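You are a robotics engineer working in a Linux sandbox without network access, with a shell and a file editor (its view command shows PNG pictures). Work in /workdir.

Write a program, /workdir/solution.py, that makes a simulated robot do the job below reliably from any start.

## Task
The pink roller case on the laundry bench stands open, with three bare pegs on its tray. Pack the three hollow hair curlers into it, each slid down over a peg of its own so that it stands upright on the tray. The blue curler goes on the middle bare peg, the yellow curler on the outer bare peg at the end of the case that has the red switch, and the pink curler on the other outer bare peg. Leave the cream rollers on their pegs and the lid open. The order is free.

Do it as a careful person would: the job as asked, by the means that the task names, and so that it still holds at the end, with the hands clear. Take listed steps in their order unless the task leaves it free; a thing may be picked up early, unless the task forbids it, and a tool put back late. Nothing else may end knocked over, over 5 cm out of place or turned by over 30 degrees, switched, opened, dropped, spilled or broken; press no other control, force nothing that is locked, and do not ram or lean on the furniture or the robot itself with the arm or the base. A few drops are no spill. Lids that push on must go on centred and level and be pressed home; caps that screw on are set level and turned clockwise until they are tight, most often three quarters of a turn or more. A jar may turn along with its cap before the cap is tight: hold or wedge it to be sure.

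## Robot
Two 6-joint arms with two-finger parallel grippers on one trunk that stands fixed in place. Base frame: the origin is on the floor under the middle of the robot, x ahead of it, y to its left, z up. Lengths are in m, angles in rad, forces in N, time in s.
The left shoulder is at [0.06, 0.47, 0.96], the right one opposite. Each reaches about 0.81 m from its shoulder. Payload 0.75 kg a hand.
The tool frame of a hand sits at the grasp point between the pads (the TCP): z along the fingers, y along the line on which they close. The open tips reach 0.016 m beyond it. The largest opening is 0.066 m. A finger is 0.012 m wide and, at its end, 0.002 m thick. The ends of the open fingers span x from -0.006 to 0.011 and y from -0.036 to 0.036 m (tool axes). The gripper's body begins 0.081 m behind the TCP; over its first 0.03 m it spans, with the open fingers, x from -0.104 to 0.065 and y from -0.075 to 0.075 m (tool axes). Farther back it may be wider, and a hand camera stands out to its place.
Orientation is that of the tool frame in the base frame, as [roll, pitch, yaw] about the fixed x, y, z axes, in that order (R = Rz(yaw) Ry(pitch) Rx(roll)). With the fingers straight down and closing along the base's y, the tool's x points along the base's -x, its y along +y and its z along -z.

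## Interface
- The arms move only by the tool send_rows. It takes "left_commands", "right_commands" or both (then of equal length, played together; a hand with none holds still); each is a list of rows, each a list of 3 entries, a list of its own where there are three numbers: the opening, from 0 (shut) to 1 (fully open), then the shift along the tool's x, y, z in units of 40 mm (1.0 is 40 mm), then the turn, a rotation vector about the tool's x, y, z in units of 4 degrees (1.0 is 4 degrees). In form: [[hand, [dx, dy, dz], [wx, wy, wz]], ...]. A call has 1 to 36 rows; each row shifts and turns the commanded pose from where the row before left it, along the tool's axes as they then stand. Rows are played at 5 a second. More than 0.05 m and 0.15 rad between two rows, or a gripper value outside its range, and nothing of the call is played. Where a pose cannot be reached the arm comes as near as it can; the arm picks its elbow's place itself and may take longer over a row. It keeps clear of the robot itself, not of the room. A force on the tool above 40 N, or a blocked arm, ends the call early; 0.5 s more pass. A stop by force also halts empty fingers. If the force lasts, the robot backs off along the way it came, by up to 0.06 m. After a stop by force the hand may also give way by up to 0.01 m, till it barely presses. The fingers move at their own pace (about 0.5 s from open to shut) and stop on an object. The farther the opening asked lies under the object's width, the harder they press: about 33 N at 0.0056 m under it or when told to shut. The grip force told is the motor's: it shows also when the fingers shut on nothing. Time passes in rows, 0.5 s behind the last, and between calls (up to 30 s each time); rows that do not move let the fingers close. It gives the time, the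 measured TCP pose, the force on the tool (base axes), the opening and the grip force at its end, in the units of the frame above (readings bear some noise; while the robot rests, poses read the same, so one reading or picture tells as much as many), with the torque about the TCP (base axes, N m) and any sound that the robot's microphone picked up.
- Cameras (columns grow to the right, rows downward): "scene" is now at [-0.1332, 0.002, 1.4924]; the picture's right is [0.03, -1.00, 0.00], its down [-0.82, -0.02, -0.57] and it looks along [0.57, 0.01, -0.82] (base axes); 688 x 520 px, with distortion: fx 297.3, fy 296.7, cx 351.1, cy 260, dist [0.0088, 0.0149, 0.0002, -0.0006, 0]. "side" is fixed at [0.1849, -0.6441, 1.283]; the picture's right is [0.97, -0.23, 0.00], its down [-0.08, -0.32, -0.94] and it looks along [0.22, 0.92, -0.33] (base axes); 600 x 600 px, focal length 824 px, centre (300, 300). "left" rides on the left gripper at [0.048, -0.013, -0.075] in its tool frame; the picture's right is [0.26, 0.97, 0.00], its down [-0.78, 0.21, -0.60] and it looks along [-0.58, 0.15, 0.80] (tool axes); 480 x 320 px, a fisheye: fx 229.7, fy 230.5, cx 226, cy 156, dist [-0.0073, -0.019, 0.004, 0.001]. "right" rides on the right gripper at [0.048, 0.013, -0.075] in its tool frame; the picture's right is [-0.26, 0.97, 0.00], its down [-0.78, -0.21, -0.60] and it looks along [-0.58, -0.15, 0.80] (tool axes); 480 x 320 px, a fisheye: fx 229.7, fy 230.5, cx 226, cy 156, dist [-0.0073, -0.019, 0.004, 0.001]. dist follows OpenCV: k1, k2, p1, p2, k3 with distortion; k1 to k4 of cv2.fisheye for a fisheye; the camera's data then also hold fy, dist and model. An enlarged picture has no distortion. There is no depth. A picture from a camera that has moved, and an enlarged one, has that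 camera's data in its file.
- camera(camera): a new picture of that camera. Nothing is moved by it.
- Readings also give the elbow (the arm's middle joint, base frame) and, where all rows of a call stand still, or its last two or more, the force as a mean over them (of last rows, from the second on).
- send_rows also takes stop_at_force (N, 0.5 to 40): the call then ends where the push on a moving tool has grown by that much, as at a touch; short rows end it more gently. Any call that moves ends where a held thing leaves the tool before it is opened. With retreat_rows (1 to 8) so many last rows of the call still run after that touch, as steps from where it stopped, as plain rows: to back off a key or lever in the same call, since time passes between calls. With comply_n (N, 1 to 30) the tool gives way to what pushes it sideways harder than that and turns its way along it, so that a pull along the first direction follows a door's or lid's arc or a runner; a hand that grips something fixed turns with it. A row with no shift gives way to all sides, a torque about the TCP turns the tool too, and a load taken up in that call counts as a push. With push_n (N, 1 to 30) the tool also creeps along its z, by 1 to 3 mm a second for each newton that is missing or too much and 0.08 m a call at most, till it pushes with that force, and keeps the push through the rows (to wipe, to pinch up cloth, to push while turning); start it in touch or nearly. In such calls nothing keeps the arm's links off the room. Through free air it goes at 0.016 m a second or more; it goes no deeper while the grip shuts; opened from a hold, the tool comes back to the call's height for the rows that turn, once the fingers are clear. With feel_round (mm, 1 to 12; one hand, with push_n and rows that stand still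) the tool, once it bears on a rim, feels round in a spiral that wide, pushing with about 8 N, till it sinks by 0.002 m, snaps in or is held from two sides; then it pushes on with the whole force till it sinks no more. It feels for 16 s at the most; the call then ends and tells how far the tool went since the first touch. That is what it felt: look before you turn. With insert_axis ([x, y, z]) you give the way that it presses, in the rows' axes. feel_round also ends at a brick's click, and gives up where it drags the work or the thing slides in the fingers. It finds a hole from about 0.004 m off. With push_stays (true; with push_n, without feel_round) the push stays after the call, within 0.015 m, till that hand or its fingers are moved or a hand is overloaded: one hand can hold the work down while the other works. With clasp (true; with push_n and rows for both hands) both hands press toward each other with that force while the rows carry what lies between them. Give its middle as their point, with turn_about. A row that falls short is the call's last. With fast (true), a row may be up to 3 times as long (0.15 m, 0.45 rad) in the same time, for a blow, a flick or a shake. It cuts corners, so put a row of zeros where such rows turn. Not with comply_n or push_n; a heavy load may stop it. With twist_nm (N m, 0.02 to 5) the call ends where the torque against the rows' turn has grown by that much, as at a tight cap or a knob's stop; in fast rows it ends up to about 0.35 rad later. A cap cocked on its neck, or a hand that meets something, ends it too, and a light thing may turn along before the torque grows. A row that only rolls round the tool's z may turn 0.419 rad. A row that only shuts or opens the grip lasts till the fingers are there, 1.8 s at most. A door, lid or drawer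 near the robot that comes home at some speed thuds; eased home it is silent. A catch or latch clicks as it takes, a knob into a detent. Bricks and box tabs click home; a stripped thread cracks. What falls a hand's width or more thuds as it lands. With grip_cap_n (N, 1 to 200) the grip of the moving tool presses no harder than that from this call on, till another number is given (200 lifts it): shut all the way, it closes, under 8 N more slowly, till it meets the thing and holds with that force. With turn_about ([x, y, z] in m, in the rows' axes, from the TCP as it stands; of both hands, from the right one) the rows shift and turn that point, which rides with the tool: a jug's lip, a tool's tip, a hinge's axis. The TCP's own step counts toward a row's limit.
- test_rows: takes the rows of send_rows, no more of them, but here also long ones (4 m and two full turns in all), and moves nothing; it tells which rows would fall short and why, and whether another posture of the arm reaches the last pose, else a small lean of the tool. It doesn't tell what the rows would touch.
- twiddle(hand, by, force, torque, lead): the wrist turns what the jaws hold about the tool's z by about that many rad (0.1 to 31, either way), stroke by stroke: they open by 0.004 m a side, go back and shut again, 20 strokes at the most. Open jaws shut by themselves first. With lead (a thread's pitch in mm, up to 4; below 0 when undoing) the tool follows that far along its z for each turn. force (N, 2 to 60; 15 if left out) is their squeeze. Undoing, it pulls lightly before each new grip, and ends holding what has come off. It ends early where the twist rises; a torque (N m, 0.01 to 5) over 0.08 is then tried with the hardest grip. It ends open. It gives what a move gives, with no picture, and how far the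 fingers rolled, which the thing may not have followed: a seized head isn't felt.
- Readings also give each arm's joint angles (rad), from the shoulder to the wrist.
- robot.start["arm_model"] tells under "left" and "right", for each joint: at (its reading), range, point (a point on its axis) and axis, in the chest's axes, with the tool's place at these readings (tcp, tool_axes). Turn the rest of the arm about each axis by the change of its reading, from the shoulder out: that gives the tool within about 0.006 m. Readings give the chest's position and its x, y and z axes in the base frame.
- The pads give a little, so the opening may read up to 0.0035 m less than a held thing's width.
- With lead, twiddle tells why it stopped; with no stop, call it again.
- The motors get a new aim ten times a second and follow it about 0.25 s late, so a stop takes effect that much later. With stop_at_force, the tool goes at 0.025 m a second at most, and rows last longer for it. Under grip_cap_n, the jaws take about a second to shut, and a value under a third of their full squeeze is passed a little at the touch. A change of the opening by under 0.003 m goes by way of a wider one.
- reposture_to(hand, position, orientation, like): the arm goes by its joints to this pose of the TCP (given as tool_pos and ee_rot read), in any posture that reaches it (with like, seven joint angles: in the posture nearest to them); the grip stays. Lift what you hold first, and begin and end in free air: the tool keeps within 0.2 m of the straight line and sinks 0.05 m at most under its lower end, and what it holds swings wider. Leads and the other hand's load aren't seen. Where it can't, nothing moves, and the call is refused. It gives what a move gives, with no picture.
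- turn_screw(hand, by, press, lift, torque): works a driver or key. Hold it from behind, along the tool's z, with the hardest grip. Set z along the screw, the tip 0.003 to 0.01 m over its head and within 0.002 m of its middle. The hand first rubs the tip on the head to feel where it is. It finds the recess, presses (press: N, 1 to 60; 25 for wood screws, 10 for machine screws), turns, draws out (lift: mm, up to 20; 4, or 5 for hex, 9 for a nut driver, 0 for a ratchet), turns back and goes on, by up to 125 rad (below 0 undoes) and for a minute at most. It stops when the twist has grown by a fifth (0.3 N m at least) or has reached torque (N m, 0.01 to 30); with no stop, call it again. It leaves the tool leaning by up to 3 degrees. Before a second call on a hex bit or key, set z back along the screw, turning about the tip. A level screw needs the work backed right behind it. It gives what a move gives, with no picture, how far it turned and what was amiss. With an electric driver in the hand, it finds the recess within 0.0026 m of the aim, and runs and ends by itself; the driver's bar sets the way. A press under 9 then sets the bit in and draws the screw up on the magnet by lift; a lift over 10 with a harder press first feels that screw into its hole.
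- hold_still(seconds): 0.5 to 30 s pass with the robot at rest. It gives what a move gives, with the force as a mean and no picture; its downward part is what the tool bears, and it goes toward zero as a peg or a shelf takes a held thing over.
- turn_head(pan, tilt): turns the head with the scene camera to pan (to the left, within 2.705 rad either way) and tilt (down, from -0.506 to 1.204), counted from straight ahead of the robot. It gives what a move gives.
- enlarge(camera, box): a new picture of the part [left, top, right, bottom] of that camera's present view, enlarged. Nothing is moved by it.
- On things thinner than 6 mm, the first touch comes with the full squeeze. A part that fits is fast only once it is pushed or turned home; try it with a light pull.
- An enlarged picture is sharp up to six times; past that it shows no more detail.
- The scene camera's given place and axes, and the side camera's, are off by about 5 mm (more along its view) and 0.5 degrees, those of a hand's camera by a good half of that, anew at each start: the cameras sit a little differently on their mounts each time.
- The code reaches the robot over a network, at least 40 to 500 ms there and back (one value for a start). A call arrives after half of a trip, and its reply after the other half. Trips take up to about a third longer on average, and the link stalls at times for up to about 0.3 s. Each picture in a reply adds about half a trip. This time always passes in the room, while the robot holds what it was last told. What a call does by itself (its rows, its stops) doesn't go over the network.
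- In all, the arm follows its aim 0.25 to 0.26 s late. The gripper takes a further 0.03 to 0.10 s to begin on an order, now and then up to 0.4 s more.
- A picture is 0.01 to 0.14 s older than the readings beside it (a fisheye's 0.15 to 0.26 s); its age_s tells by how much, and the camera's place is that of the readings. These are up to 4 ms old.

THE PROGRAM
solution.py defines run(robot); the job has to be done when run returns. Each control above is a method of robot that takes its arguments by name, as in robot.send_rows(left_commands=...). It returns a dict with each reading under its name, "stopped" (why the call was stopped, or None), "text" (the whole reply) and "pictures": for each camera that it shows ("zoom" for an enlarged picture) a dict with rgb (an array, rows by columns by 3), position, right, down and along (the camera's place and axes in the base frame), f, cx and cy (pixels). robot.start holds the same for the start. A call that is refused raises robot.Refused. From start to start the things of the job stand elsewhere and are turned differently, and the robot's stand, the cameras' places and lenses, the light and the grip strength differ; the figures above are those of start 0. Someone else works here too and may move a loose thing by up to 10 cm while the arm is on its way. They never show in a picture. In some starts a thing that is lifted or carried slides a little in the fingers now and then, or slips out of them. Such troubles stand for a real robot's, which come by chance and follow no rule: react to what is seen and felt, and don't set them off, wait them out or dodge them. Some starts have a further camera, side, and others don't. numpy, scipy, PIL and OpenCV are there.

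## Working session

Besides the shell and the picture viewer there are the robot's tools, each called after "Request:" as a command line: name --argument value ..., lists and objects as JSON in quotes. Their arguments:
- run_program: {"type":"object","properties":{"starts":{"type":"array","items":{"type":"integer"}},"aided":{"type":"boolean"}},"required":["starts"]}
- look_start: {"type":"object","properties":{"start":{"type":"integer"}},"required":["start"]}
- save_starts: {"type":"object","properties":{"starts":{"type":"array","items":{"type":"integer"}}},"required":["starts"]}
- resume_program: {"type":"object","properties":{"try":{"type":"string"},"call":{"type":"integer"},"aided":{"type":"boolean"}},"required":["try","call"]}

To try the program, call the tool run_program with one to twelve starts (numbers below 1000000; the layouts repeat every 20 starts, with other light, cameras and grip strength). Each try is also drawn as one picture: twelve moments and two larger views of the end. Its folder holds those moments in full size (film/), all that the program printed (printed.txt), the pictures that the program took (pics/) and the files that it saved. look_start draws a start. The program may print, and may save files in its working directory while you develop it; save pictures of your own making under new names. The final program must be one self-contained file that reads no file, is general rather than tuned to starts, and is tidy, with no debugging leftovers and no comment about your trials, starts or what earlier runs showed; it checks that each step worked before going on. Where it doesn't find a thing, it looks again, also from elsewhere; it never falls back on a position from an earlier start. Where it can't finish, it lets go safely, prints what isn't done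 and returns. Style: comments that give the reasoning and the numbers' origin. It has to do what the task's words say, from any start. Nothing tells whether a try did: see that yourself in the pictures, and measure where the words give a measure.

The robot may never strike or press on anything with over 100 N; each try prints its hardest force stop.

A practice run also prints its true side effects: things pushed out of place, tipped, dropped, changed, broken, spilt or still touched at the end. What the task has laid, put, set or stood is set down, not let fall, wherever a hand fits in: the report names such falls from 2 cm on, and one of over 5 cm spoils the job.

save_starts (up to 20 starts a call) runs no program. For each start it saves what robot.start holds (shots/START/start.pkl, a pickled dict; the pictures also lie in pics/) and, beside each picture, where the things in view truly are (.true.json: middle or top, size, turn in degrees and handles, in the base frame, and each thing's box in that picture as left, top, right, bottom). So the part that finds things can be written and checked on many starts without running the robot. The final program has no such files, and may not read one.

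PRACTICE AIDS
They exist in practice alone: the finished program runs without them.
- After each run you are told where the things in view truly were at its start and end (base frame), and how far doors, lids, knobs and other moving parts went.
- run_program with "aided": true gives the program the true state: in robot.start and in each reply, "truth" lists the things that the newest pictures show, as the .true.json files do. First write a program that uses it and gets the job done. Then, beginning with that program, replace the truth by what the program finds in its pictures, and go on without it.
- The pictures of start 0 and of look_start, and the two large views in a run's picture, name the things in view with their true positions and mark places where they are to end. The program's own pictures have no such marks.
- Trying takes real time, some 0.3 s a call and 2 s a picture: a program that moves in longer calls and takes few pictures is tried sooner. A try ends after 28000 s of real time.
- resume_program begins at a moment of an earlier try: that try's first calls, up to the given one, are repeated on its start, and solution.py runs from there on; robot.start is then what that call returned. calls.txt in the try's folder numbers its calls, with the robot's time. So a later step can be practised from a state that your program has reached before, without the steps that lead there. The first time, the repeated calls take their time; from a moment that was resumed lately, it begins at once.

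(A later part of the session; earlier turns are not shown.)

```bash
cd /workdir; python3 -c "
import pickle,json,glob
import numpy as np
for i in range(20):
    s=pickle.load(open(f'shots/{i}/start.pkl','rb'))
    T={}
    for f in glob.glob(f'shots/{i}/pics/*.true.json'):
        for t in json.load(open(f))['things']:
            k=(t['name'],tuple(t.get('centre',t.get('top'))))
            T[k]=t
    print('==',i,list(s['pictures']),s['left_tool_pos'],s['right_tool_pos'],s['chest position'],s['head pan, tilt'],s['pictures']['scene']['position'],s['pictures']['scene']['f'], s['pictures']['left']['f'])
    for k,t in sorted(T.items()):
        if 'heated roller'==k[0]: continue
        print('   ',k,t.get('size'),t.get('yaw'),t.get('tilt'),t.get('foot_top_z'))
"; python3 -c "import cv2,scipy,numpy,PIL;print(cv2.__version__,scipy.__version__,numpy.__version__)"; python3 -c "import matplotlib"; python3 -c "import torch"; python3 -c "import mujoco"; which gcc g++
```

```text
== 0 ['scene', 'right', 'left', 'side'] [0.3088, 0.1734, 1.0731] [0.2713, -0.102, 1.0727] [0.0, -0.0001, 0.96] [0.026, 0.963] [-0.1332  0.002   1.4924] 297.3 229.7
    ('front left roller peg', (0.474, 0.16, 0.9)) [0.038, 0.038] -90.0 None None
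    ('front middle roller peg', (0.474, 0.09, 0.9)) [0.038, 0.038] -90.0 None None
    ('front right roller peg', (0.474, 0.02, 0.9)) [0.038, 0.038] -90.0 None None
    ('hair curler', (0.355, -0.025, 0.891)) [0.034, 0.029, 0.062] -174.0 0 [0.86, 0.922]
    ('hair curler', (0.357, 0.02, 0.891)) [0.034, 0.029, 0.062] 177.0 0 [0.86, 0.922]
    ('hair curler', (0.406, -0.075, 0.891)) [0.034, 0.029, 0.062] -163.0 0 [0.86, 0.922]
    ('heated roller set', (0.494, 0.09, 0.917)) [0.24, 0.192, 0.115] -90.0 0 [0.86, 0.975]
    ('roller set switch', (0.414, 0.045, 0.894)) None None None None
    ('ultrasonic cleaner lid', (0.45, 0.428, 0.97)) None None None None
    ('ultrasonic cleaner start button', (0.51, 0.344, 0.923)) None None None None
    ('ultrasonic cleaning tablet', (0.328, 0.27, 0.864)) [0.026, 0.026, 0.009] 180.0 0 [0.86, 0.869]
    ('ultrasonic cleaning tablet', (0.332, 0.185, 0.864)) [0.026, 0.026, 0.009] 180.0 0 [0.86, 0.869]
    ('ultrasonic cleaning tablet', (0.34, 0.225, 0.864)) [0.026, 0.026, 0.009] 180.0 0 [0.86, 0.869]
== 1 ['scene', 'right', 'left', 'side'] [0.2629, 0.1242, 1.0733] [0.2716, -0.1009, 1.0729] [0.0002, 0.0001, 0.96] [0.016, 0.81] [-1.2440e-01  1.3000e-03  1.5045e+00] 311.4 229.7
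    ('front left roller peg', (0.474, 0.16, 0.9)) [0.038, 0.038] -90.0 None None
    ('front middle roller peg', (0.474, 0.09, 0.9)) [0.038, 0.038] -90.0 None None
    ('front right roller peg', (0.474, 0.02, 0.9)) [0.038, 0.038] -90.0 None None
    ('hair curler', (0.35, -0.06, 0.891)) [0.034, 0.029, 0.062] 180.0 0 [0.86, 0.922]
    ('hair curler', (0.356, -0.015, 0.891)) [0.034, 0.029, 0.062] -173.0 0 [0.86, 0.922]
    ('hair curler', (0.429, -0.059, 0.891)) [0.034, 0.029, 0.062] -8.0 0 [0.86, 0.922]
    ('heated roller set', (0.494, 0.09, 0.917)) [0.24, 0.192, 0.115] -90.0 0 [0.86, 0.975]
    ('roller set lid', (0.618, 0.09, 1.077)) None None None None
    ('roller set switch', (0.414, 0.045, 0.894)) None None None None
    ('ultrasonic cleaner start button', (0.51, 0.344, 0.923)) None None None None
    ('ultrasonic cleaning tablet', (0.328, 0.27, 0.864)) [0.026, 0.026, 0.009] 180.0 0 [0.86, 0.869]
    ('ultrasonic cleaning tablet', (0.332, 0.185, 0.864)) [0.026, 0.026, 0.009] 180.0 0 [0.86, 0.869]
    ('ultrasonic cleaning tablet', (0.34, 0.225, 0.864)) [0.026, 0.026, 0.009] 180.0 0 [0.86, 0.869]
== 2 ['scene', 'right', 'left', 'side'] [0.3044, 0.1824, 1.0735] [0.2698, -0.1063, 1.1153] [0.0, -0.0001, 0.96] [-0.126, 1.026] [-0.1363 -0.0089  1.4858] 270.8 229.7
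    ('front left roller peg', (0.474, 0.16, 0.9)) [0.038, 0.038] -90.0 None None
    ('front middle roller peg', (0.474, 0.09, 0.9)) [0.038, 0.038] -90.0 None None
    ('front right roller peg', (0.474, 0.02, 0.9)) [0.038, 0.038] -90.0 None None
    ('hair curler', (0.349, -0.047, 0.891)) [0.034, 0.029, 0.062] -134.0 0 [0.86, 0.922]
    ('hair curler', (0.365, 0.041, 0.891)) [0.034, 0.029, 0.062] -73.0 0 [0.86, 0.922]
    ('hair curler', (0.44, -0.07, 0.891)) [0.034, 0.029, 0.062] 180.0 0 [0.86, 0.922]
    ('heated roller set', (0.494, 0.09, 0.917)) [0.24, 0.192, 0.115] -90.0 0 [0.86, 0.975]
    ('roller set switch', (0.414, 0.045, 0.894)) None None None None
    ('ultrasonic cleaner lid', (0.45, 0.428, 0.97)) None None None None
    ('ultrasonic cleaner start button', (0.51, 0.344, 0.923)) None None None None
    ('ultrasonic cleaning tablet', (0.328, 0.27, 0.864)) [0.026, 0.026, 0.009] 180.0 0 [0.86, 0.869]
    ('ultrasonic cleaning tablet', (0.332, 0.185, 0.864)) [0.026, 0.026, 0.009] 180.0 0 [0.86, 0.869]
    ('ultrasonic cleaning tablet', (0.34, 0.225, 0.864)) [0.026, 0.026, 0.009] 180.0 0 [0.86, 0.869]
== 3 ['scene', 'right', 'left', 'side'] [0.314, 0.1655, 1.0978] [0.2719, -0.102, 1.0729] [-0.0001, -0.0, 0.9599] [-0.206, 0.899] [-0.1308 -0.0159  1.4974] 318.4 229.7
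    ('front left roller peg', (0.474, 0.16, 0.9)) [0.038, 0.038] -90.0 None None
    ('front middle roller peg', (0.474, 0.09, 0.9)) [0.038, 0.038] -90.0 None None
    ('front right roller peg', (0.474, 0.02, 0.9)) [0.038, 0.038] -90.0 None None
    ('hair curler', (0.355, 0.059, 0.891)) [0.034, 0.029, 0.062] -154.0 0 [0.86, 0.922]
    ('hair curler', (0.391, -0.078, 0.891)) [0.034, 0.029, 0.062] -169.0 0 [0.86, 0.922]
    ('hair curler', (0.45, -0.062, 0.891)) [0.034, 0.029, 0.062] 19.0 0 [0.86, 0.922]
    ('heated roller set', (0.494, 0.09, 0.917)) [0.24, 0.192, 0.115] -90.0 0 [0.86, 0.975]
    ('roller set lid', (0.618, 0.09, 1.077)) None None None None
    ('roller set switch', (0.414, 0.045, 0.894)) None None None None
    ('ultrasonic cleaner start button', (0.51, 0.344, 0.923)) None None None None
    ('ultrasonic cleaning tablet', (0.328, 0.27, 0.864)) [0.026, 0.026, 0.009] 180.0 0 [0.86, 0.869]
    ('ultrasonic cleaning tablet', (0.332, 0.185, 0.864)) [0.026, 0.026, 0.009] 180.0 0 [0.86, 0.869]
    ('ultrasonic cleaning tablet', (0.34, 0.225, 0.864)) [0.026, 0.026, 0.009] 180.0 0 [0.86, 0.869]
== 4 ['scene', 'right', 'left', 'side'] [0.3105, 0.1711, 1.0736] [0.2714, -0.1027, 1.0725] [-0.0001, 0.0, 0.9599] [0.194, 0.719] [-0.1218  0.0168  1.5122] 305.8 229.7
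    ('front left roller peg', (0.474, 0.16, 0.9)) [0.038, 0.038] -90.0 None None
    ('front middle roller peg', (0.474, 0.09, 0.9)) [0.038, 0.038] -90.0 None None
    ('front right roller peg', (0.474, 0.02, 0.9)) [0.038, 0.038] -90.0 None None
    ('hair curler', (0.34, -0.059, 0.891)) [0.034, 0.029, 0.062] -77.0 0 [0.86, 0.922]
    ('hair curler', (0.35, 0.047, 0.891)) [0.034, 0.029, 0.062] -126.0 0 [0.86, 0.922]
    ('hair curler', (0.417, -0.066, 0.891)) [0.034, 0.029, 0.062] -144.0 0 [0.86, 0.922]
    ('heated roller set', (0.494, 0.09, 0.917)) [0.24, 0.192, 0.115] -90.0 0 [0.86, 0.975]
    ('roller set switch', (0.414, 0.045, 0.894)) None None None None
    ('ultrasonic cleaner lid', (0.45, 0.428, 0.97)) None None None None
    ('ultrasonic cleaner start button', (0.51, 0.344, 0.923)) None None None None
    ('ultrasonic cleaning tablet', (0.328, 0.27, 0.864)) [0.026, 0.026, 0.009] 180.0 0 [0.86, 0.869]
    ('ultrasonic cleaning tablet', (0.332, 0.185, 0.864)) [0.026, 0.026, 0.009] 180.0 0 [0.86, 0.869]
    ('ultrasonic cleaning tablet', (0.34, 0.225, 0.864)) [0.026, 0.026, 0.009] 180.0 0 [0.86, 0.869]
== 5 ['scene', 'right', 'left', 'side'] [0.3565, 0.2196, 1.0734] [0.2853, -0.0519, 1.0721] [-0.0, 0.0, 0.9599] [0.068, 0.949] [-0.1324  0.0051  1.4935] 333.3 229.7
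    ('front left roller peg', (0.474, 0.21, 0.9)) [0.038, 0.038] -90.0 None None
    ('front middle roller peg', (0.474, 0.14, 0.9)) [0.038, 0.038] -90.0 None None
    ('front right roller peg', (0.474, 0.07, 0.9)) [0.038, 0.038] -90.0 None None
    ('hair curler', (0.352, 0.099, 0.891)) [0.034, 0.029, 0.062] -107.0 0 [0.86, 0.922]
    ('hair curler', (0.372, -0.02, 0.891)) [0.034, 0.029, 0.062] 174.0 0 [0.86, 0.922]
    ('hair curler', (0.457, -0.015, 0.891)) [0.034, 0.029, 0.062] -163.0 0 [0.86, 0.922]
    ('heated roller set', (0.494, 0.14, 0.917)) [0.24, 0.192, 0.115] -90.0 0 [0.86, 0.975]
    ('roller set lid', (0.618, 0.14, 1.077)) None None None None
    ('roller set switch', (0.414, 0.095, 0.894)) None None None None
    ('ultrasonic cleaner start button', (0.51, 0.394, 0.923)) None None None None
    ('ultrasonic cleaning tablet', (0.328, 0.32, 0.864)) [0.026, 0.026, 0.009] -180.0 0 [0.86, 0.869]
    ('ultrasonic cleaning tablet', (0.332, 0.235, 0.864)) [0.026, 0.026, 0.009] -180.0 0 [0.86, 0.869]
    ('ultrasonic cleaning tablet', (0.34, 0.275, 0.864)) [0.026, 0.026, 0.009] -180.0 0 [0.86, 0.869]
== 6 ['scene', 'right', 'left', 'side'] [0.2608, 0.126, 1.0732] [0.2736, -0.0967, 1.073] [-0.0, -0.0002, 0.9601] [0.058, 0.932] [-0.1313  0.0044  1.4948] 355.5 229.7
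    ('front left roller peg', (0.474, 0.16, 0.9)) [0.038, 0.038] -90.0 None None
    ('front middle roller peg', (0.474, 0.09, 0.9)) [0.038, 0.038] -90.0 None None
    ('front right roller peg', (0.474, 0.02, 0.9)) [0.038, 0.038] -90.0 None None
    ('hair curler', (0.352, 0.057, 0.891)) [0.034, 0.029, 0.062] 87.0 0 [0.86, 0.922]
    ('hair curler', (0.358, -0.055, 0.891)) [0.034, 0.029, 0.062] 171.0 0 [0.86, 0.922]
    ('hair curler', (0.409, -0.067, 0.891)) [0.034, 0.029, 0.062] 9.0 0 [0.86, 0.922]
    ('heated roller set', (0.494, 0.09, 0.917)) [0.24, 0.192, 0.115] -90.0 0 [0.86, 0.975]
    ('roller set lid', (0.618, 0.09, 1.077)) None None None None
    ('roller set switch', (0.414, 0.045, 0.894)) None None None None
    ('ultrasonic cleaner start button', (0.51, 0.344, 0.923)) None None None None
    ('ultrasonic cleaning tablet', (0.328, 0.27, 0.864)) [0.026, 0.026, 0.009] 180.0 0 [0.86, 0.869]
    ('ultrasonic cleaning tablet', (0.332, 0.185, 0.864)) [0.026, 0.026, 0.009] 180.0 0 [0.86, 0.869]
    ('ultrasonic cleaning tablet', (0.34, 0.225, 0.864)) [0.026, 0.026, 0.009] 180.0 0 [0.86, 0.869]
== 7 ['scene', 'right', 'left', 'side'] [0.2721, 0.1017, 1.0732] [0.3091, -0.1729, 1.1225] [-0.0001, 0.0001, 0.9599] [-0.108, 1.005] [-0.1362 -0.0077  1.4895] 356.6 229.7
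    ('front left roller peg', (0.474, 0.11, 0.9)) [0.038, 0.038] -90.0 None None
    ('front middle roller peg', (0.474, 0.04, 0.9)) [0.038, 0.038] -90.0 None None
    ('front right roller peg', (0.474, -0.03, 0.9)) [0.038, 0.038] -90.0 None None
    ('hair curler', (0.346, -0.001, 0.891)) [0.034, 0.029, 0.062] 29.0 0 [0.86, 0.922]
    ('hair curler', (0.365, -0.084, 0.891)) [0.034, 0.029, 0.062] 161.0 0 [0.86, 0.922]
    ('hair curler', (0.451, -0.114, 0.891)) [0.034, 0.029, 0.062] -25.0 0 [0.86, 0.922]
    ('heated roller set', (0.494, 0.04, 0.917)) [0.24, 0.192, 0.115] -90.0 0 [0.86, 0.975]
    ('roller set switch', (0.414, -0.005, 0.894)) None None None None
    ('ultrasonic cleaner lid', (0.45, 0.378, 0.97)) None None None None
    ('ultrasonic cleaner start button', (0.51, 0.294, 0.923)) None None None None
    ('ultrasonic cleaning tablet', (0.328, 0.22, 0.864)) [0.026, 0.026, 0.009] -180.0 0 [0.86, 0.869]
    ('ultrasonic cleaning tablet', (0.332, 0.135, 0.864)) [0.026, 0.026, 0.009] -180.0 0 [0.86, 0.869]
    ('ultrasonic cleaning tablet', (0.34, 0.175, 0.864)) [0.026, 0.026, 0.009] -180.0 0 [0.86, 0.869]
== 8 ['scene', 'right', 'left', 'side'] [0.3411, 0.2417, 1.0736] [0.289, -0.0298, 1.0713] [0.0, 0.0, 0.96] [-0.077, 0.894] [-0.1291 -0.0059  1.4978] 332.0 229.7
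    ('front left roller peg', (0.474, 0.21, 0.9)) [0.038, 0.038] -90.0 None None
    ('front middle roller peg', (0.474, 0.14, 0.9)) [0.038, 0.038] -90.0 None None
    ('front right roller peg', (0.474, 0.07, 0.9)) [0.038, 0.038] -90.0 None None
    ('hair curler', (0.345, 0.115, 0.891)) [0.034, 0.029, 0.062] 172.0 0 [0.86, 0.922]
    ('hair curler', (0.346, 0.031, 0.891)) [0.034, 0.029, 0.062] 70.0 0 [0.86, 0.922]
    ('hair curler', (0.458, -0.029, 0.891)) [0.034, 0.029, 0.062] 166.0 0 [0.86, 0.922]
    ('heated roller set', (0.494, 0.14, 0.917)) [0.24, 0.192, 0.115] -90.0 0 [0.86, 0.975]
    ('roller set lid', (0.618, 0.14, 1.077)) None None None None
    ('roller set switch', (0.414, 0.095, 0.894)) None None None None
    ('ultrasonic cleaner lid', (0.45, 0.478, 0.97)) None None None None
    ('ultrasonic cleaner start button', (0.51, 0.394, 0.923)) None None None None
    ('ultrasonic cleaning tablet', (0.328, 0.32, 0.864)) [0.026, 0.026, 0.009] 180.0 0 [0.86, 0.869]
    ('ultrasonic cleaning tablet', (0.332, 0.235, 0.864)) [0.026, 0.026, 0.009] 180.0 0 [0.86, 0.869]
    ('ultrasonic cleaning tablet', (0.34, 0.275, 0.864)) [0.026, 0.026, 0.009] 180.0 0 [0.86, 0.869]
== 9 ['scene', 'right', 'left', 'side'] [0.3126, 0.1672, 1.1264] [0.2738, -0.0967, 1.1121] [0.0003, -0.0001, 0.9601] [0.307, 0.876] [-0.1316  0.0239  1.4991] 357.8 229.7
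    ('front left roller peg', (0.524, 0.16, 0.9)) [0.038, 0.038] -90.0 None None
    ('front middle roller peg', (0.524, 0.09, 0.9)) [0.038, 0.038] -90.0 None None
    ('front right roller peg', (0.524, 0.02, 0.9)) [0.038, 0.038] -90.0 None None
    ('hair curler', (0.411, -0.049, 0.891)) [0.034, 0.029, 0.062] -115.0 0 [0.86, 0.922]
    ('hair curler', (0.414, 0.017, 0.891)) [0.034, 0.029, 0.062] 84.0 0 [0.86, 0.922]
    ('hair curler', (0.478, -0.076, 0.891)) [0.034, 0.029, 0.062] -102.0 0 [0.86, 0.922]
    ('heated roller set', (0.544, 0.09, 0.917)) [0.24, 0.192, 0.115] -90.0 0 [0.86, 0.975]
    ('roller set lid', (0.668, 0.09, 1.077)) None None None None
    ('roller set switch', (0.464, 0.045, 0.894)) None None None None
    ('ultrasonic cleaner lid', (0.5, 0.428, 0.97)) None None None None
    ('ultrasonic cleaner start button', (0.56, 0.344, 0.923)) None None None None
    ('ultrasonic cleaning tablet', (0.378, 0.27, 0.864)) [0.026, 0.026, 0.009] -180.0 0 [0.86, 0.869]
    ('ultrasonic cleaning tablet', (0.382, 0.185, 0.864)) [0.026, 0.026, 0.009] -180.0 0 [0.86, 0.869]
    ('ultrasonic cleaning tablet', (0.39, 0.225, 0.864)) [0.026, 0.026, 0.009] -180.0 0 [0.86, 0.869]
== 10 ['scene', 'right', 'left', 'side'] [0.2703, 0.1062, 1.0726] [0.2712, -0.1022, 1.0729] [-0.0, -0.0001, 0.96] [0.246, 0.995] [-0.136   0.0179  1.4883] 294.2 229.7
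    ('front left roller peg', (0.474, 0.16, 0.9)) [0.038, 0.038] -90.0 None None
    ('front middle roller peg', (0.474, 0.09, 0.9)) [0.038, 0.038] -90.0 None None
    ('front right roller peg', (0.474, 0.02, 0.9)) [0.038, 0.038] -90.0 None None
    ('hair curler', (0.345, 0.0, 0.891)) [0.034, 0.029, 0.062] 67.0 0 [0.86, 0.922]
    ('hair curler', (0.35, -0.06, 0.891)) [0.034, 0.029, 0.062] 180.0 0 [0.86, 0.922]
    ('hair curler', (0.41, -0.069, 0.891)) [0.034, 0.029, 0.062] -58.0 0 [0.86, 0.922]
    ('heated roller set', (0.494, 0.09, 0.917)) [0.24, 0.192, 0.115] -90.0 0 [0.86, 0.975]
    ('roller set lid', (0.618, 0.09, 1.077)) None None None None
    ('roller set switch', (0.414, 0.045, 0.894)) None None None None
    ('ultrasonic cleaner start button', (0.51, 0.344, 0.923)) None None None None
    ('ultrasonic cleaning tablet', (0.328, 0.27, 0.864)) [0.026, 0.026, 0.009] 180.0 0 [0.86, 0.869]
    ('ultrasonic cleaning tablet', (0.332, 0.185, 0.864)) [0.026, 0.026, 0.009] 180.0 0 [0.86, 0.869]
    ('ultrasonic cleaning tablet', (0.34, 0.225, 0.864)) [0.026, 0.026, 0.009] 180.0 0 [0.86, 0.869]
== 11 ['scene', 'right', 'left', 'side'] [0.3055, 0.1788, 1.0731] [0.2866, -0.0444, 1.0713] [0.0001, 0.0002, 0.9601] [0.133, 1.025] [-0.1377  0.0093  1.488 ] 324.5 229.7
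    ('front left roller peg', (0.474, 0.21, 0.9)) [0.038, 0.038] -90.0 None None
    ('front middle roller peg', (0.474, 0.14, 0.9)) [0.038, 0.038] -90.0 None None
    ('front right roller peg', (0.474, 0.07, 0.9)) [0.038, 0.038] -90.0 None None
    ('hair curler', (0.344, -0.015, 0.891)) [0.034, 0.029, 0.062] -133.0 0 [0.86, 0.922]
    ('hair curler', (0.351, 0.065, 0.891)) [0.034, 0.029, 0.062] 153.0 0 [0.86, 0.922]
    ('hair curler', (0.412, -0.024, 0.891)) [0.034, 0.029, 0.062] -12.0 0 [0.86, 0.922]
    ('heated roller set', (0.494, 0.14, 0.917)) [0.24, 0.192, 0.115] -90.0 0 [0.86, 0.975]
    ('roller set lid', (0.618, 0.14, 1.077)) None None None None
    ('roller set switch', (0.414, 0.095, 0.894)) None None None None
    ('ultrasonic cleaner start button', (0.51, 0.394, 0.923)) None None None None
    ('ultrasonic cleaning tablet', (0.328, 0.32, 0.864)) [0.026, 0.026, 0.009] 180.0 0 [0.86, 0.869]
    ('ultrasonic cleaning tablet', (0.332, 0.235, 0.864)) [0.026, 0.026, 0.009] 180.0 0 [0.86, 0.869]
    ('ultrasonic cleaning tablet', (0.34, 0.275, 0.864)) [0.026, 0.026, 0.009] 180.0 0 [0.86, 0.869]
== 12 ['scene', 'right', 'left', 'side'] [0.3432, 0.2394, 1.0731] [0.283, -0.0633, 1.0719] [-0.0001, -0.0001, 0.9597] [0.171, 0.857] [-0.128   0.0136  1.5007] 280.2 229.7
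    ('front left roller peg', (0.524, 0.21, 0.9)) [0.038, 0.038] -90.0 None None
    ('front middle roller peg', (0.524, 0.14, 0.9)) [0.038, 0.038] -90.0 None None
    ('front right roller peg', (0.524, 0.07, 0.9)) [0.038, 0.038] -90.0 None None
    ('hair curler', (0.411, 0.053, 0.891)) [0.034, 0.029, 0.062] 85.0 0 [0.86, 0.922]
    ('hair curler', (0.414, 0.001, 0.891)) [0.034, 0.029, 0.062] -170.0 0 [0.86, 0.922]
    ('hair curler', (0.481, -0.027, 0.891)) [0.034, 0.029, 0.062] -150.0 0 [0.86, 0.922]
    ('heated roller set', (0.544, 0.14, 0.917)) [0.24, 0.192, 0.115] -90.0 0 [0.86, 0.975]
    ('roller set switch', (0.464, 0.095, 0.894)) None None None None
    ('ultrasonic cleaner', (0.5, 0.465, 0.912)) [0.2, 0.17, 0.105] 0.0 0 [0.86, 0.965]
    ('ultrasonic cleaner lid', (0.5, 0.478, 0.97)) None None None None
    ('ultrasonic cleaner start button', (0.56, 0.394, 0.923)) None None None None
    ('ultrasonic cleaning tablet', (0.378, 0.32, 0.864)) [0.026, 0.026, 0.009] -180.0 0 [0.86, 0.869]
    ('ultrasonic cleaning tablet', (0.382, 0.235, 0.864)) [0.026, 0.026, 0.009] -180.0 0 [0.86, 0.869]
    ('ultrasonic cleaning tablet', (0.39, 0.275, 0.864)) [0.026, 0.026, 0.009] -180.0 0 [0.86, 0.869]
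== 13 ['scene', 'right', 'left', 'side'] [0.3146, 0.1633, 1.0735] [0.2673, -0.1125, 1.1046] [0.0, 0.0, 0.9598] [0.185, 0.878] [-0.1293  0.0146  1.4991] 319.7 229.7
    ('front left roller peg', (0.474, 0.16, 0.9)) [0.038, 0.038] -90.0 None None
    ('front middle roller peg', (0.474, 0.09, 0.9)) [0.038, 0.038] -90.0 None None
    ('front right roller peg', (0.474, 0.02, 0.9)) [0.038, 0.038] -90.0 None None
    ('hair curler', (0.342, 0.054, 0.891)) [0.034, 0.029, 0.062] 40.0 0 [0.86, 0.922]
    ('hair curler', (0.387, -0.067, 0.891)) [0.034, 0.029, 0.062] -72.0 0 [0.86, 0.922]
    ('hair curler', (0.451, -0.072, 0.891)) [0.034, 0.029, 0.062] 67.0 0 [0.86, 0.922]
    ('heated roller set', (0.494, 0.09, 0.917)) [0.24, 0.192, 0.115] -90.0 0 [0.86, 0.975]
    ('roller set lid', (0.618, 0.09, 1.077)) None None None None
    ('roller set switch', (0.414, 0.045, 0.894)) None None None None
    ('ultrasonic cleaner start button', (0.51, 0.344, 0.923)) None None None None
    ('ultrasonic cleaning tablet', (0.328, 0.27, 0.864)) [0.026, 0.026, 0.009] -180.0 0 [0.86, 0.869]
    ('ultrasonic cleaning tablet', (0.332, 0.185, 0.864)) [0.026, 0.026, 0.009] -180.0 0 [0.86, 0.869]
    ('ultrasonic cleaning tablet', (0.34, 0.225, 0.864)) [0.026, 0.026, 0.009] -180.0 0 [0.86, 0.869]
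== 14 ['scene', 'right', 'left', 'side'] [0.3559, 0.2205, 1.0731] [0.2656, -0.1163, 1.0733] [0.0, -0.0001, 0.9601] [0.354, 0.948] [-0.1367  0.026   1.4936] 271.8 229.7
    ('front left roller peg', (0.474, 0.16, 0.9)) [0.038, 0.038] -90.0 None None
    ('front middle roller peg', (0.474, 0.09, 0.9)) [0.038, 0.038] -90.0 None None
    ('front right roller peg', (0.474, 0.02, 0.9)) [0.038, 0.038] -90.0 None None
    ('hair curler', (0.342, -0.077, 0.891)) [0.034, 0.029, 0.062] 99.0 0 [0.86, 0.922]
    ('hair curler', (0.352, 0.058, 0.891)) [0.034, 0.029, 0.062] 126.0 0 [0.86, 0.922]
    ('hair curler', (0.456, -0.066, 0.891)) [0.034, 0.029, 0.062] -116.0 0 [0.86, 0.922]
    ('heated roller set', (0.494, 0.09, 0.917)) [0.24, 0.192, 0.115] -90.0 0 [0.86, 0.975]
    ('roller set switch', (0.414, 0.045, 0.894)) None None None None
    ('ultrasonic cleaner', (0.45, 0.415, 0.912)) [0.2, 0.17, 0.105] 0.0 0 [0.86, 0.965]
    ('ultrasonic cleaner lid', (0.45, 0.428, 0.97)) None None None None
    ('ultrasonic cleaner start button', (0.51, 0.344, 0.923)) None None None None
    ('ultrasonic cleaning tablet', (0.328, 0.27, 0.864)) [0.026, 0.026, 0.009] -180.0 0 [0.86, 0.869]
    ('ultrasonic cleaning tablet', (0.332, 0.185, 0.864)) [0.026, 0.026, 0.009] -180.0 0 [0.86, 0.869]
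    ('ultrasonic cleaning tablet', (0.34, 0.225, 0.864)) [0.026, 0.026, 0.009] -180.0 0 [0.86, 0.869]
== 15 ['scene', 'right', 'left', 'side'] [0.2617, 0.1265, 1.0739] [0.2725, -0.0978, 1.0731] [0.0001, 0.0001, 0.9601] [0.002, 0.895] [-0.129   0.      1.4976] 259.2 229.7
    ('front left roller peg', (0.474, 0.16, 0.9)) [0.038, 0.038] -90.0 None None
    ('front middle roller peg', (0.474, 0.09, 0.9)) [0.038, 0.038] -90.0 None None
    ('front right roller peg', (0.474, 0.02, 0.9)) [0.038, 0.038] -90.0 None None
    ('hair curler', (0.357, -0.02, 0.891)) [0.034, 0.029, 0.062] 76.0 0 [0.86, 0.922]
    ('hair curler', (0.362, 0.065, 0.891)) [0.034, 0.029, 0.062] 158.0 0 [0.86, 0.922]
    ('hair curler', (0.432, -0.071, 0.891)) [0.034, 0.029, 0.062] -124.0 0 [0.86, 0.922]
    ('heated roller set', (0.494, 0.09, 0.917)) [0.24, 0.192, 0.115] -90.0 0 [0.86, 0.975]
    ('roller set lid', (0.618, 0.09, 1.077)) None None None None
    ('roller set switch', (0.414, 0.045, 0.894)) None None None None
    ('ultrasonic cleaner start button', (0.51, 0.344, 0.923)) None None None None
    ('ultrasonic cleaning tablet', (0.328, 0.27, 0.864)) [0.026, 0.026, 0.009] -180.0 0 [0.86, 0.869]
    ('ultrasonic cleaning tablet', (0.332, 0.185, 0.864)) [0.026, 0.026, 0.009] -180.0 0 [0.86, 0.869]
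    ('ultrasonic cleaning tablet', (0.34, 0.225, 0.864)) [0.026, 0.026, 0.009] -180.0 0 [0.86, 0.869]
== 16 ['scene', 'right', 'left', 'side'] [0.2793, 0.0794, 1.0725] [0.3134, -0.165, 1.1079] [0.0003, 0.0, 0.96] [0.232, 0.709] [-0.122   0.0202  1.5131] 315.3 229.7
    ('front left roller peg', (0.474, 0.11, 0.9)) [0.038, 0.038] -90.0 None None
    ('front middle roller peg', (0.474, 0.04, 0.9)) [0.038, 0.038] -90.0 None None
    ('front right roller peg', (0.474, -0.03, 0.9)) [0.038, 0.038] -90.0 None None
    ('hair curler', (0.345, -0.121, 0.891)) [0.034, 0.029, 0.062] 40.0 0 [0.86, 0.922]
    ('hair curler', (0.354, -0.004, 0.891)) [0.034, 0.029, 0.062] 45.0 0 [0.86, 0.922]
    ('hair curler', (0.435, -0.13, 0.891)) [0.034, 0.029, 0.062] 71.0 0 [0.86, 0.922]
    ('heated roller set', (0.494, 0.04, 0.917)) [0.24, 0.192, 0.115] -90.0 0 [0.86, 0.975]
    ('roller set lid', (0.618, 0.04, 1.077)) None None None None
    ('roller set switch', (0.414, -0.005, 0.894)) None None None None
    ('ultrasonic cleaner start button', (0.51, 0.294, 0.923)) None None None None
    ('ultrasonic cleaning tablet', (0.328, 0.22, 0.864)) [0.026, 0.026, 0.009] 180.0 0 [0.86, 0.869]
    ('ultrasonic cleaning tablet', (0.332, 0.135, 0.864)) [0.026, 0.026, 0.009] 180.0 0 [0.86, 0.869]
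    ('ultrasonic cleaning tablet', (0.34, 0.175, 0.864)) [0.026, 0.026, 0.009] 180.0 0 [0.86, 0.869]
== 17 ['scene', 'right', 'left', 'side'] [0.2713, 0.1032, 1.0721] [0.2742, -0.0951, 1.0975] [0.0002, 0.0002, 0.96] [0.147, 1.016] [-0.1373  0.0104  1.4886] 278.2 229.7
    ('front left roller peg', (0.474, 0.16, 0.9)) [0.038, 0.038] -90.0 None None
    ('front middle roller peg', (0.474, 0.09, 0.9)) [0.038, 0.038] -90.0 None None
    ('front right roller peg', (0.474, 0.02, 0.9)) [0.038, 0.038] -90.0 None None
    ('hair curler', (0.359, -0.053, 0.891)) [0.034, 0.029, 0.062] -126.0 0 [0.86, 0.922]
    ('hair curler', (0.36, 0.009, 0.891)) [0.034, 0.029, 0.062] -4.0 0 [0.86, 0.922]
    ('hair curler', (0.455, -0.072, 0.891)) [0.034, 0.029, 0.062] -104.0 0 [0.86, 0.922]
    ('heated roller set', (0.494, 0.09, 0.917)) [0.24, 0.192, 0.115] -90.0 0 [0.86, 0.975]
    ('roller set lid', (0.618, 0.09, 1.077)) None None None None
    ('roller set switch', (0.414, 0.045, 0.894)) None None None None
    ('ultrasonic cleaner start button', (0.51, 0.344, 0.923)) None None None None
    ('ultrasonic cleaning tablet', (0.328, 0.27, 0.864)) [0.026, 0.026, 0.009] 180.0 0 [0.86, 0.869]
    ('ultrasonic cleaning tablet', (0.332, 0.185, 0.864)) [0.026, 0.026, 0.009] 180.0 0 [0.86, 0.869]
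    ('ultrasonic cleaning tablet', (0.34, 0.225, 0.864)) [0.026, 0.026, 0.009] 180.0 0 [0.86, 0.869]
== 18 ['scene', 'right', 'left', 'side'] [0.3528, 0.2256, 1.074] [0.2839, -0.0609, 1.0977] [0.0001, -0.0003, 0.9601] [0.058, 0.838] [-0.126   0.0047  1.5022] 272.1 229.7
    ('front left roller peg', (0.474, 0.21, 0.9)) [0.038, 0.038] -90.0 None None
    ('front middle roller peg', (0.474, 0.14, 0.9)) [0.038, 0.038] -90.0 None None
    ('front right roller peg', (0.474, 0.07, 0.9)) [0.038, 0.038] -90.0 None None
    ('hair curler', (0.352, 0.086, 0.891)) [0.034, 0.029, 0.062] -74.0 0 [0.86, 0.922]
    ('hair curler', (0.363, -0.03, 0.891)) [0.034, 0.029, 0.062] -72.0 0 [0.86, 0.922]
    ('hair curler', (0.432, -0.02, 0.891)) [0.034, 0.029, 0.062] -68.0 0 [0.86, 0.922]
    ('heated roller set', (0.494, 0.14, 0.917)) [0.24, 0.192, 0.115] -90.0 0 [0.86, 0.975]
    ('roller set lid', (0.618, 0.14, 1.077)) None None None None
    ('roller set switch', (0.414, 0.095, 0.894)) None None None None
    ('ultrasonic cleaner start button', (0.51, 0.394, 0.923)) None None None None
    ('ultrasonic cleaning tablet', (0.328, 0.32, 0.864)) [0.026, 0.026, 0.009] 180.0 0 [0.86, 0.869]
    ('ultrasonic cleaning tablet', (0.332, 0.235, 0.864)) [0.026, 0.026, 0.009] 180.0 0 [0.86, 0.869]
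    ('ultrasonic cleaning tablet', (0.34, 0.275, 0.864)) [0.026, 0.026, 0.009] 180.0 0 [0.86, 0.869]
== 19 ['scene', 'right', 'left', 'side'] [0.2765, 0.0874, 1.1029] [0.2631, -0.1221, 1.0735] [-0.0001, 0.0002, 0.9599] [-0.169, 1.016] [-0.1375 -0.0119  1.4887] 343.9 229.7
    ('front left roller peg', (0.474, 0.11, 0.9)) [0.038, 0.038] -90.0 None None
    ('front middle roller peg', (0.474, 0.04, 0.9)) [0.038, 0.038] -90.0 None None
    ('front right roller peg', (0.474, -0.03, 0.9)) [0.038, 0.038] -90.0 None None
    ('hair curler', (0.348, 0.007, 0.891)) [0.034, 0.029, 0.062] 55.0 0 [0.86, 0.922]
    ('hair curler', (0.353, -0.088, 0.891)) [0.034, 0.029, 0.062] 177.0 0 [0.86, 0.922]
    ('hair curler', (0.413, -0.117, 0.891)) [0.034, 0.029, 0.062] 170.0 0 [0.86, 0.922]
    ('heated roller set', (0.494, 0.04, 0.917)) [0.24, 0.192, 0.115] -90.0 0 [0.86, 0.975]
    ('roller set lid', (0.618, 0.04, 1.077)) None None None None
    ('roller set switch', (0.414, -0.005, 0.894)) None None None None
    ('ultrasonic cleaner start button', (0.51, 0.294, 0.923)) None None None None
    ('ultrasonic cleaning tablet', (0.328, 0.22, 0.864)) [0.026, 0.026, 0.009] 180.0 0 [0.86, 0.869]
    ('ultrasonic cleaning tablet', (0.332, 0.135, 0.864)) [0.026, 0.026, 0.009] 180.0 0 [0.86, 0.869]
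    ('ultrasonic cleaning tablet', (0.34, 0.175, 0.864)) [0.026, 0.026, 0.009] 180.0 0 [0.86, 0.869]
4.12.0 1.16.1 2.3.5Traceback (most recent call last):
  File "<string>", line 1, in <module>
    import matplotlib
ModuleNotFoundError: No module named 'matplotlib'
Traceback (most recent call last):
  File "<string>", line 1, in <module>
    import torch
ModuleNotFoundError: No module named 'torch'
which: no gcc in (/usr/local/sbin:/usr/local/bin:/usr/sbin:/usr/bin:/sbin:/bin)
which: no g++ in (/usr/local/sbin:/usr/local/bin:/usr/sbin:/usr/bin:/sbin:/bin)
```

```bash
cd /workdir; mkdir -p v; python3 -c "
import cv2,numpy as np
for cam in ['scene','side','left','right']:
  for b in range(0,20,10):
    ims=[cv2.imread(f'shots/{i}/pics/000_{cam}.png') for i in range(b,b+10)]
    if cam=='scene': ims=[im[40:330,130:560] for im in ims]
    if cam=='side': ims=[cv2.resize(im,(450,450),interpolation=cv2.INTER_AREA) for im in ims]
    ims=[cv2.putText(im.copy(),str(b+j),(5,20),0,0.7,(0,255,0),2) for j,im in enumerate(ims)]
    ims+= [ims[0]*0]*2
    cv2.imwrite(f'v/m_{cam}{b}.png',np.vstack([np.hstack(ims[r*4:r*4+4]) for r in range(3)]))
"
```

```text
(no output)
```

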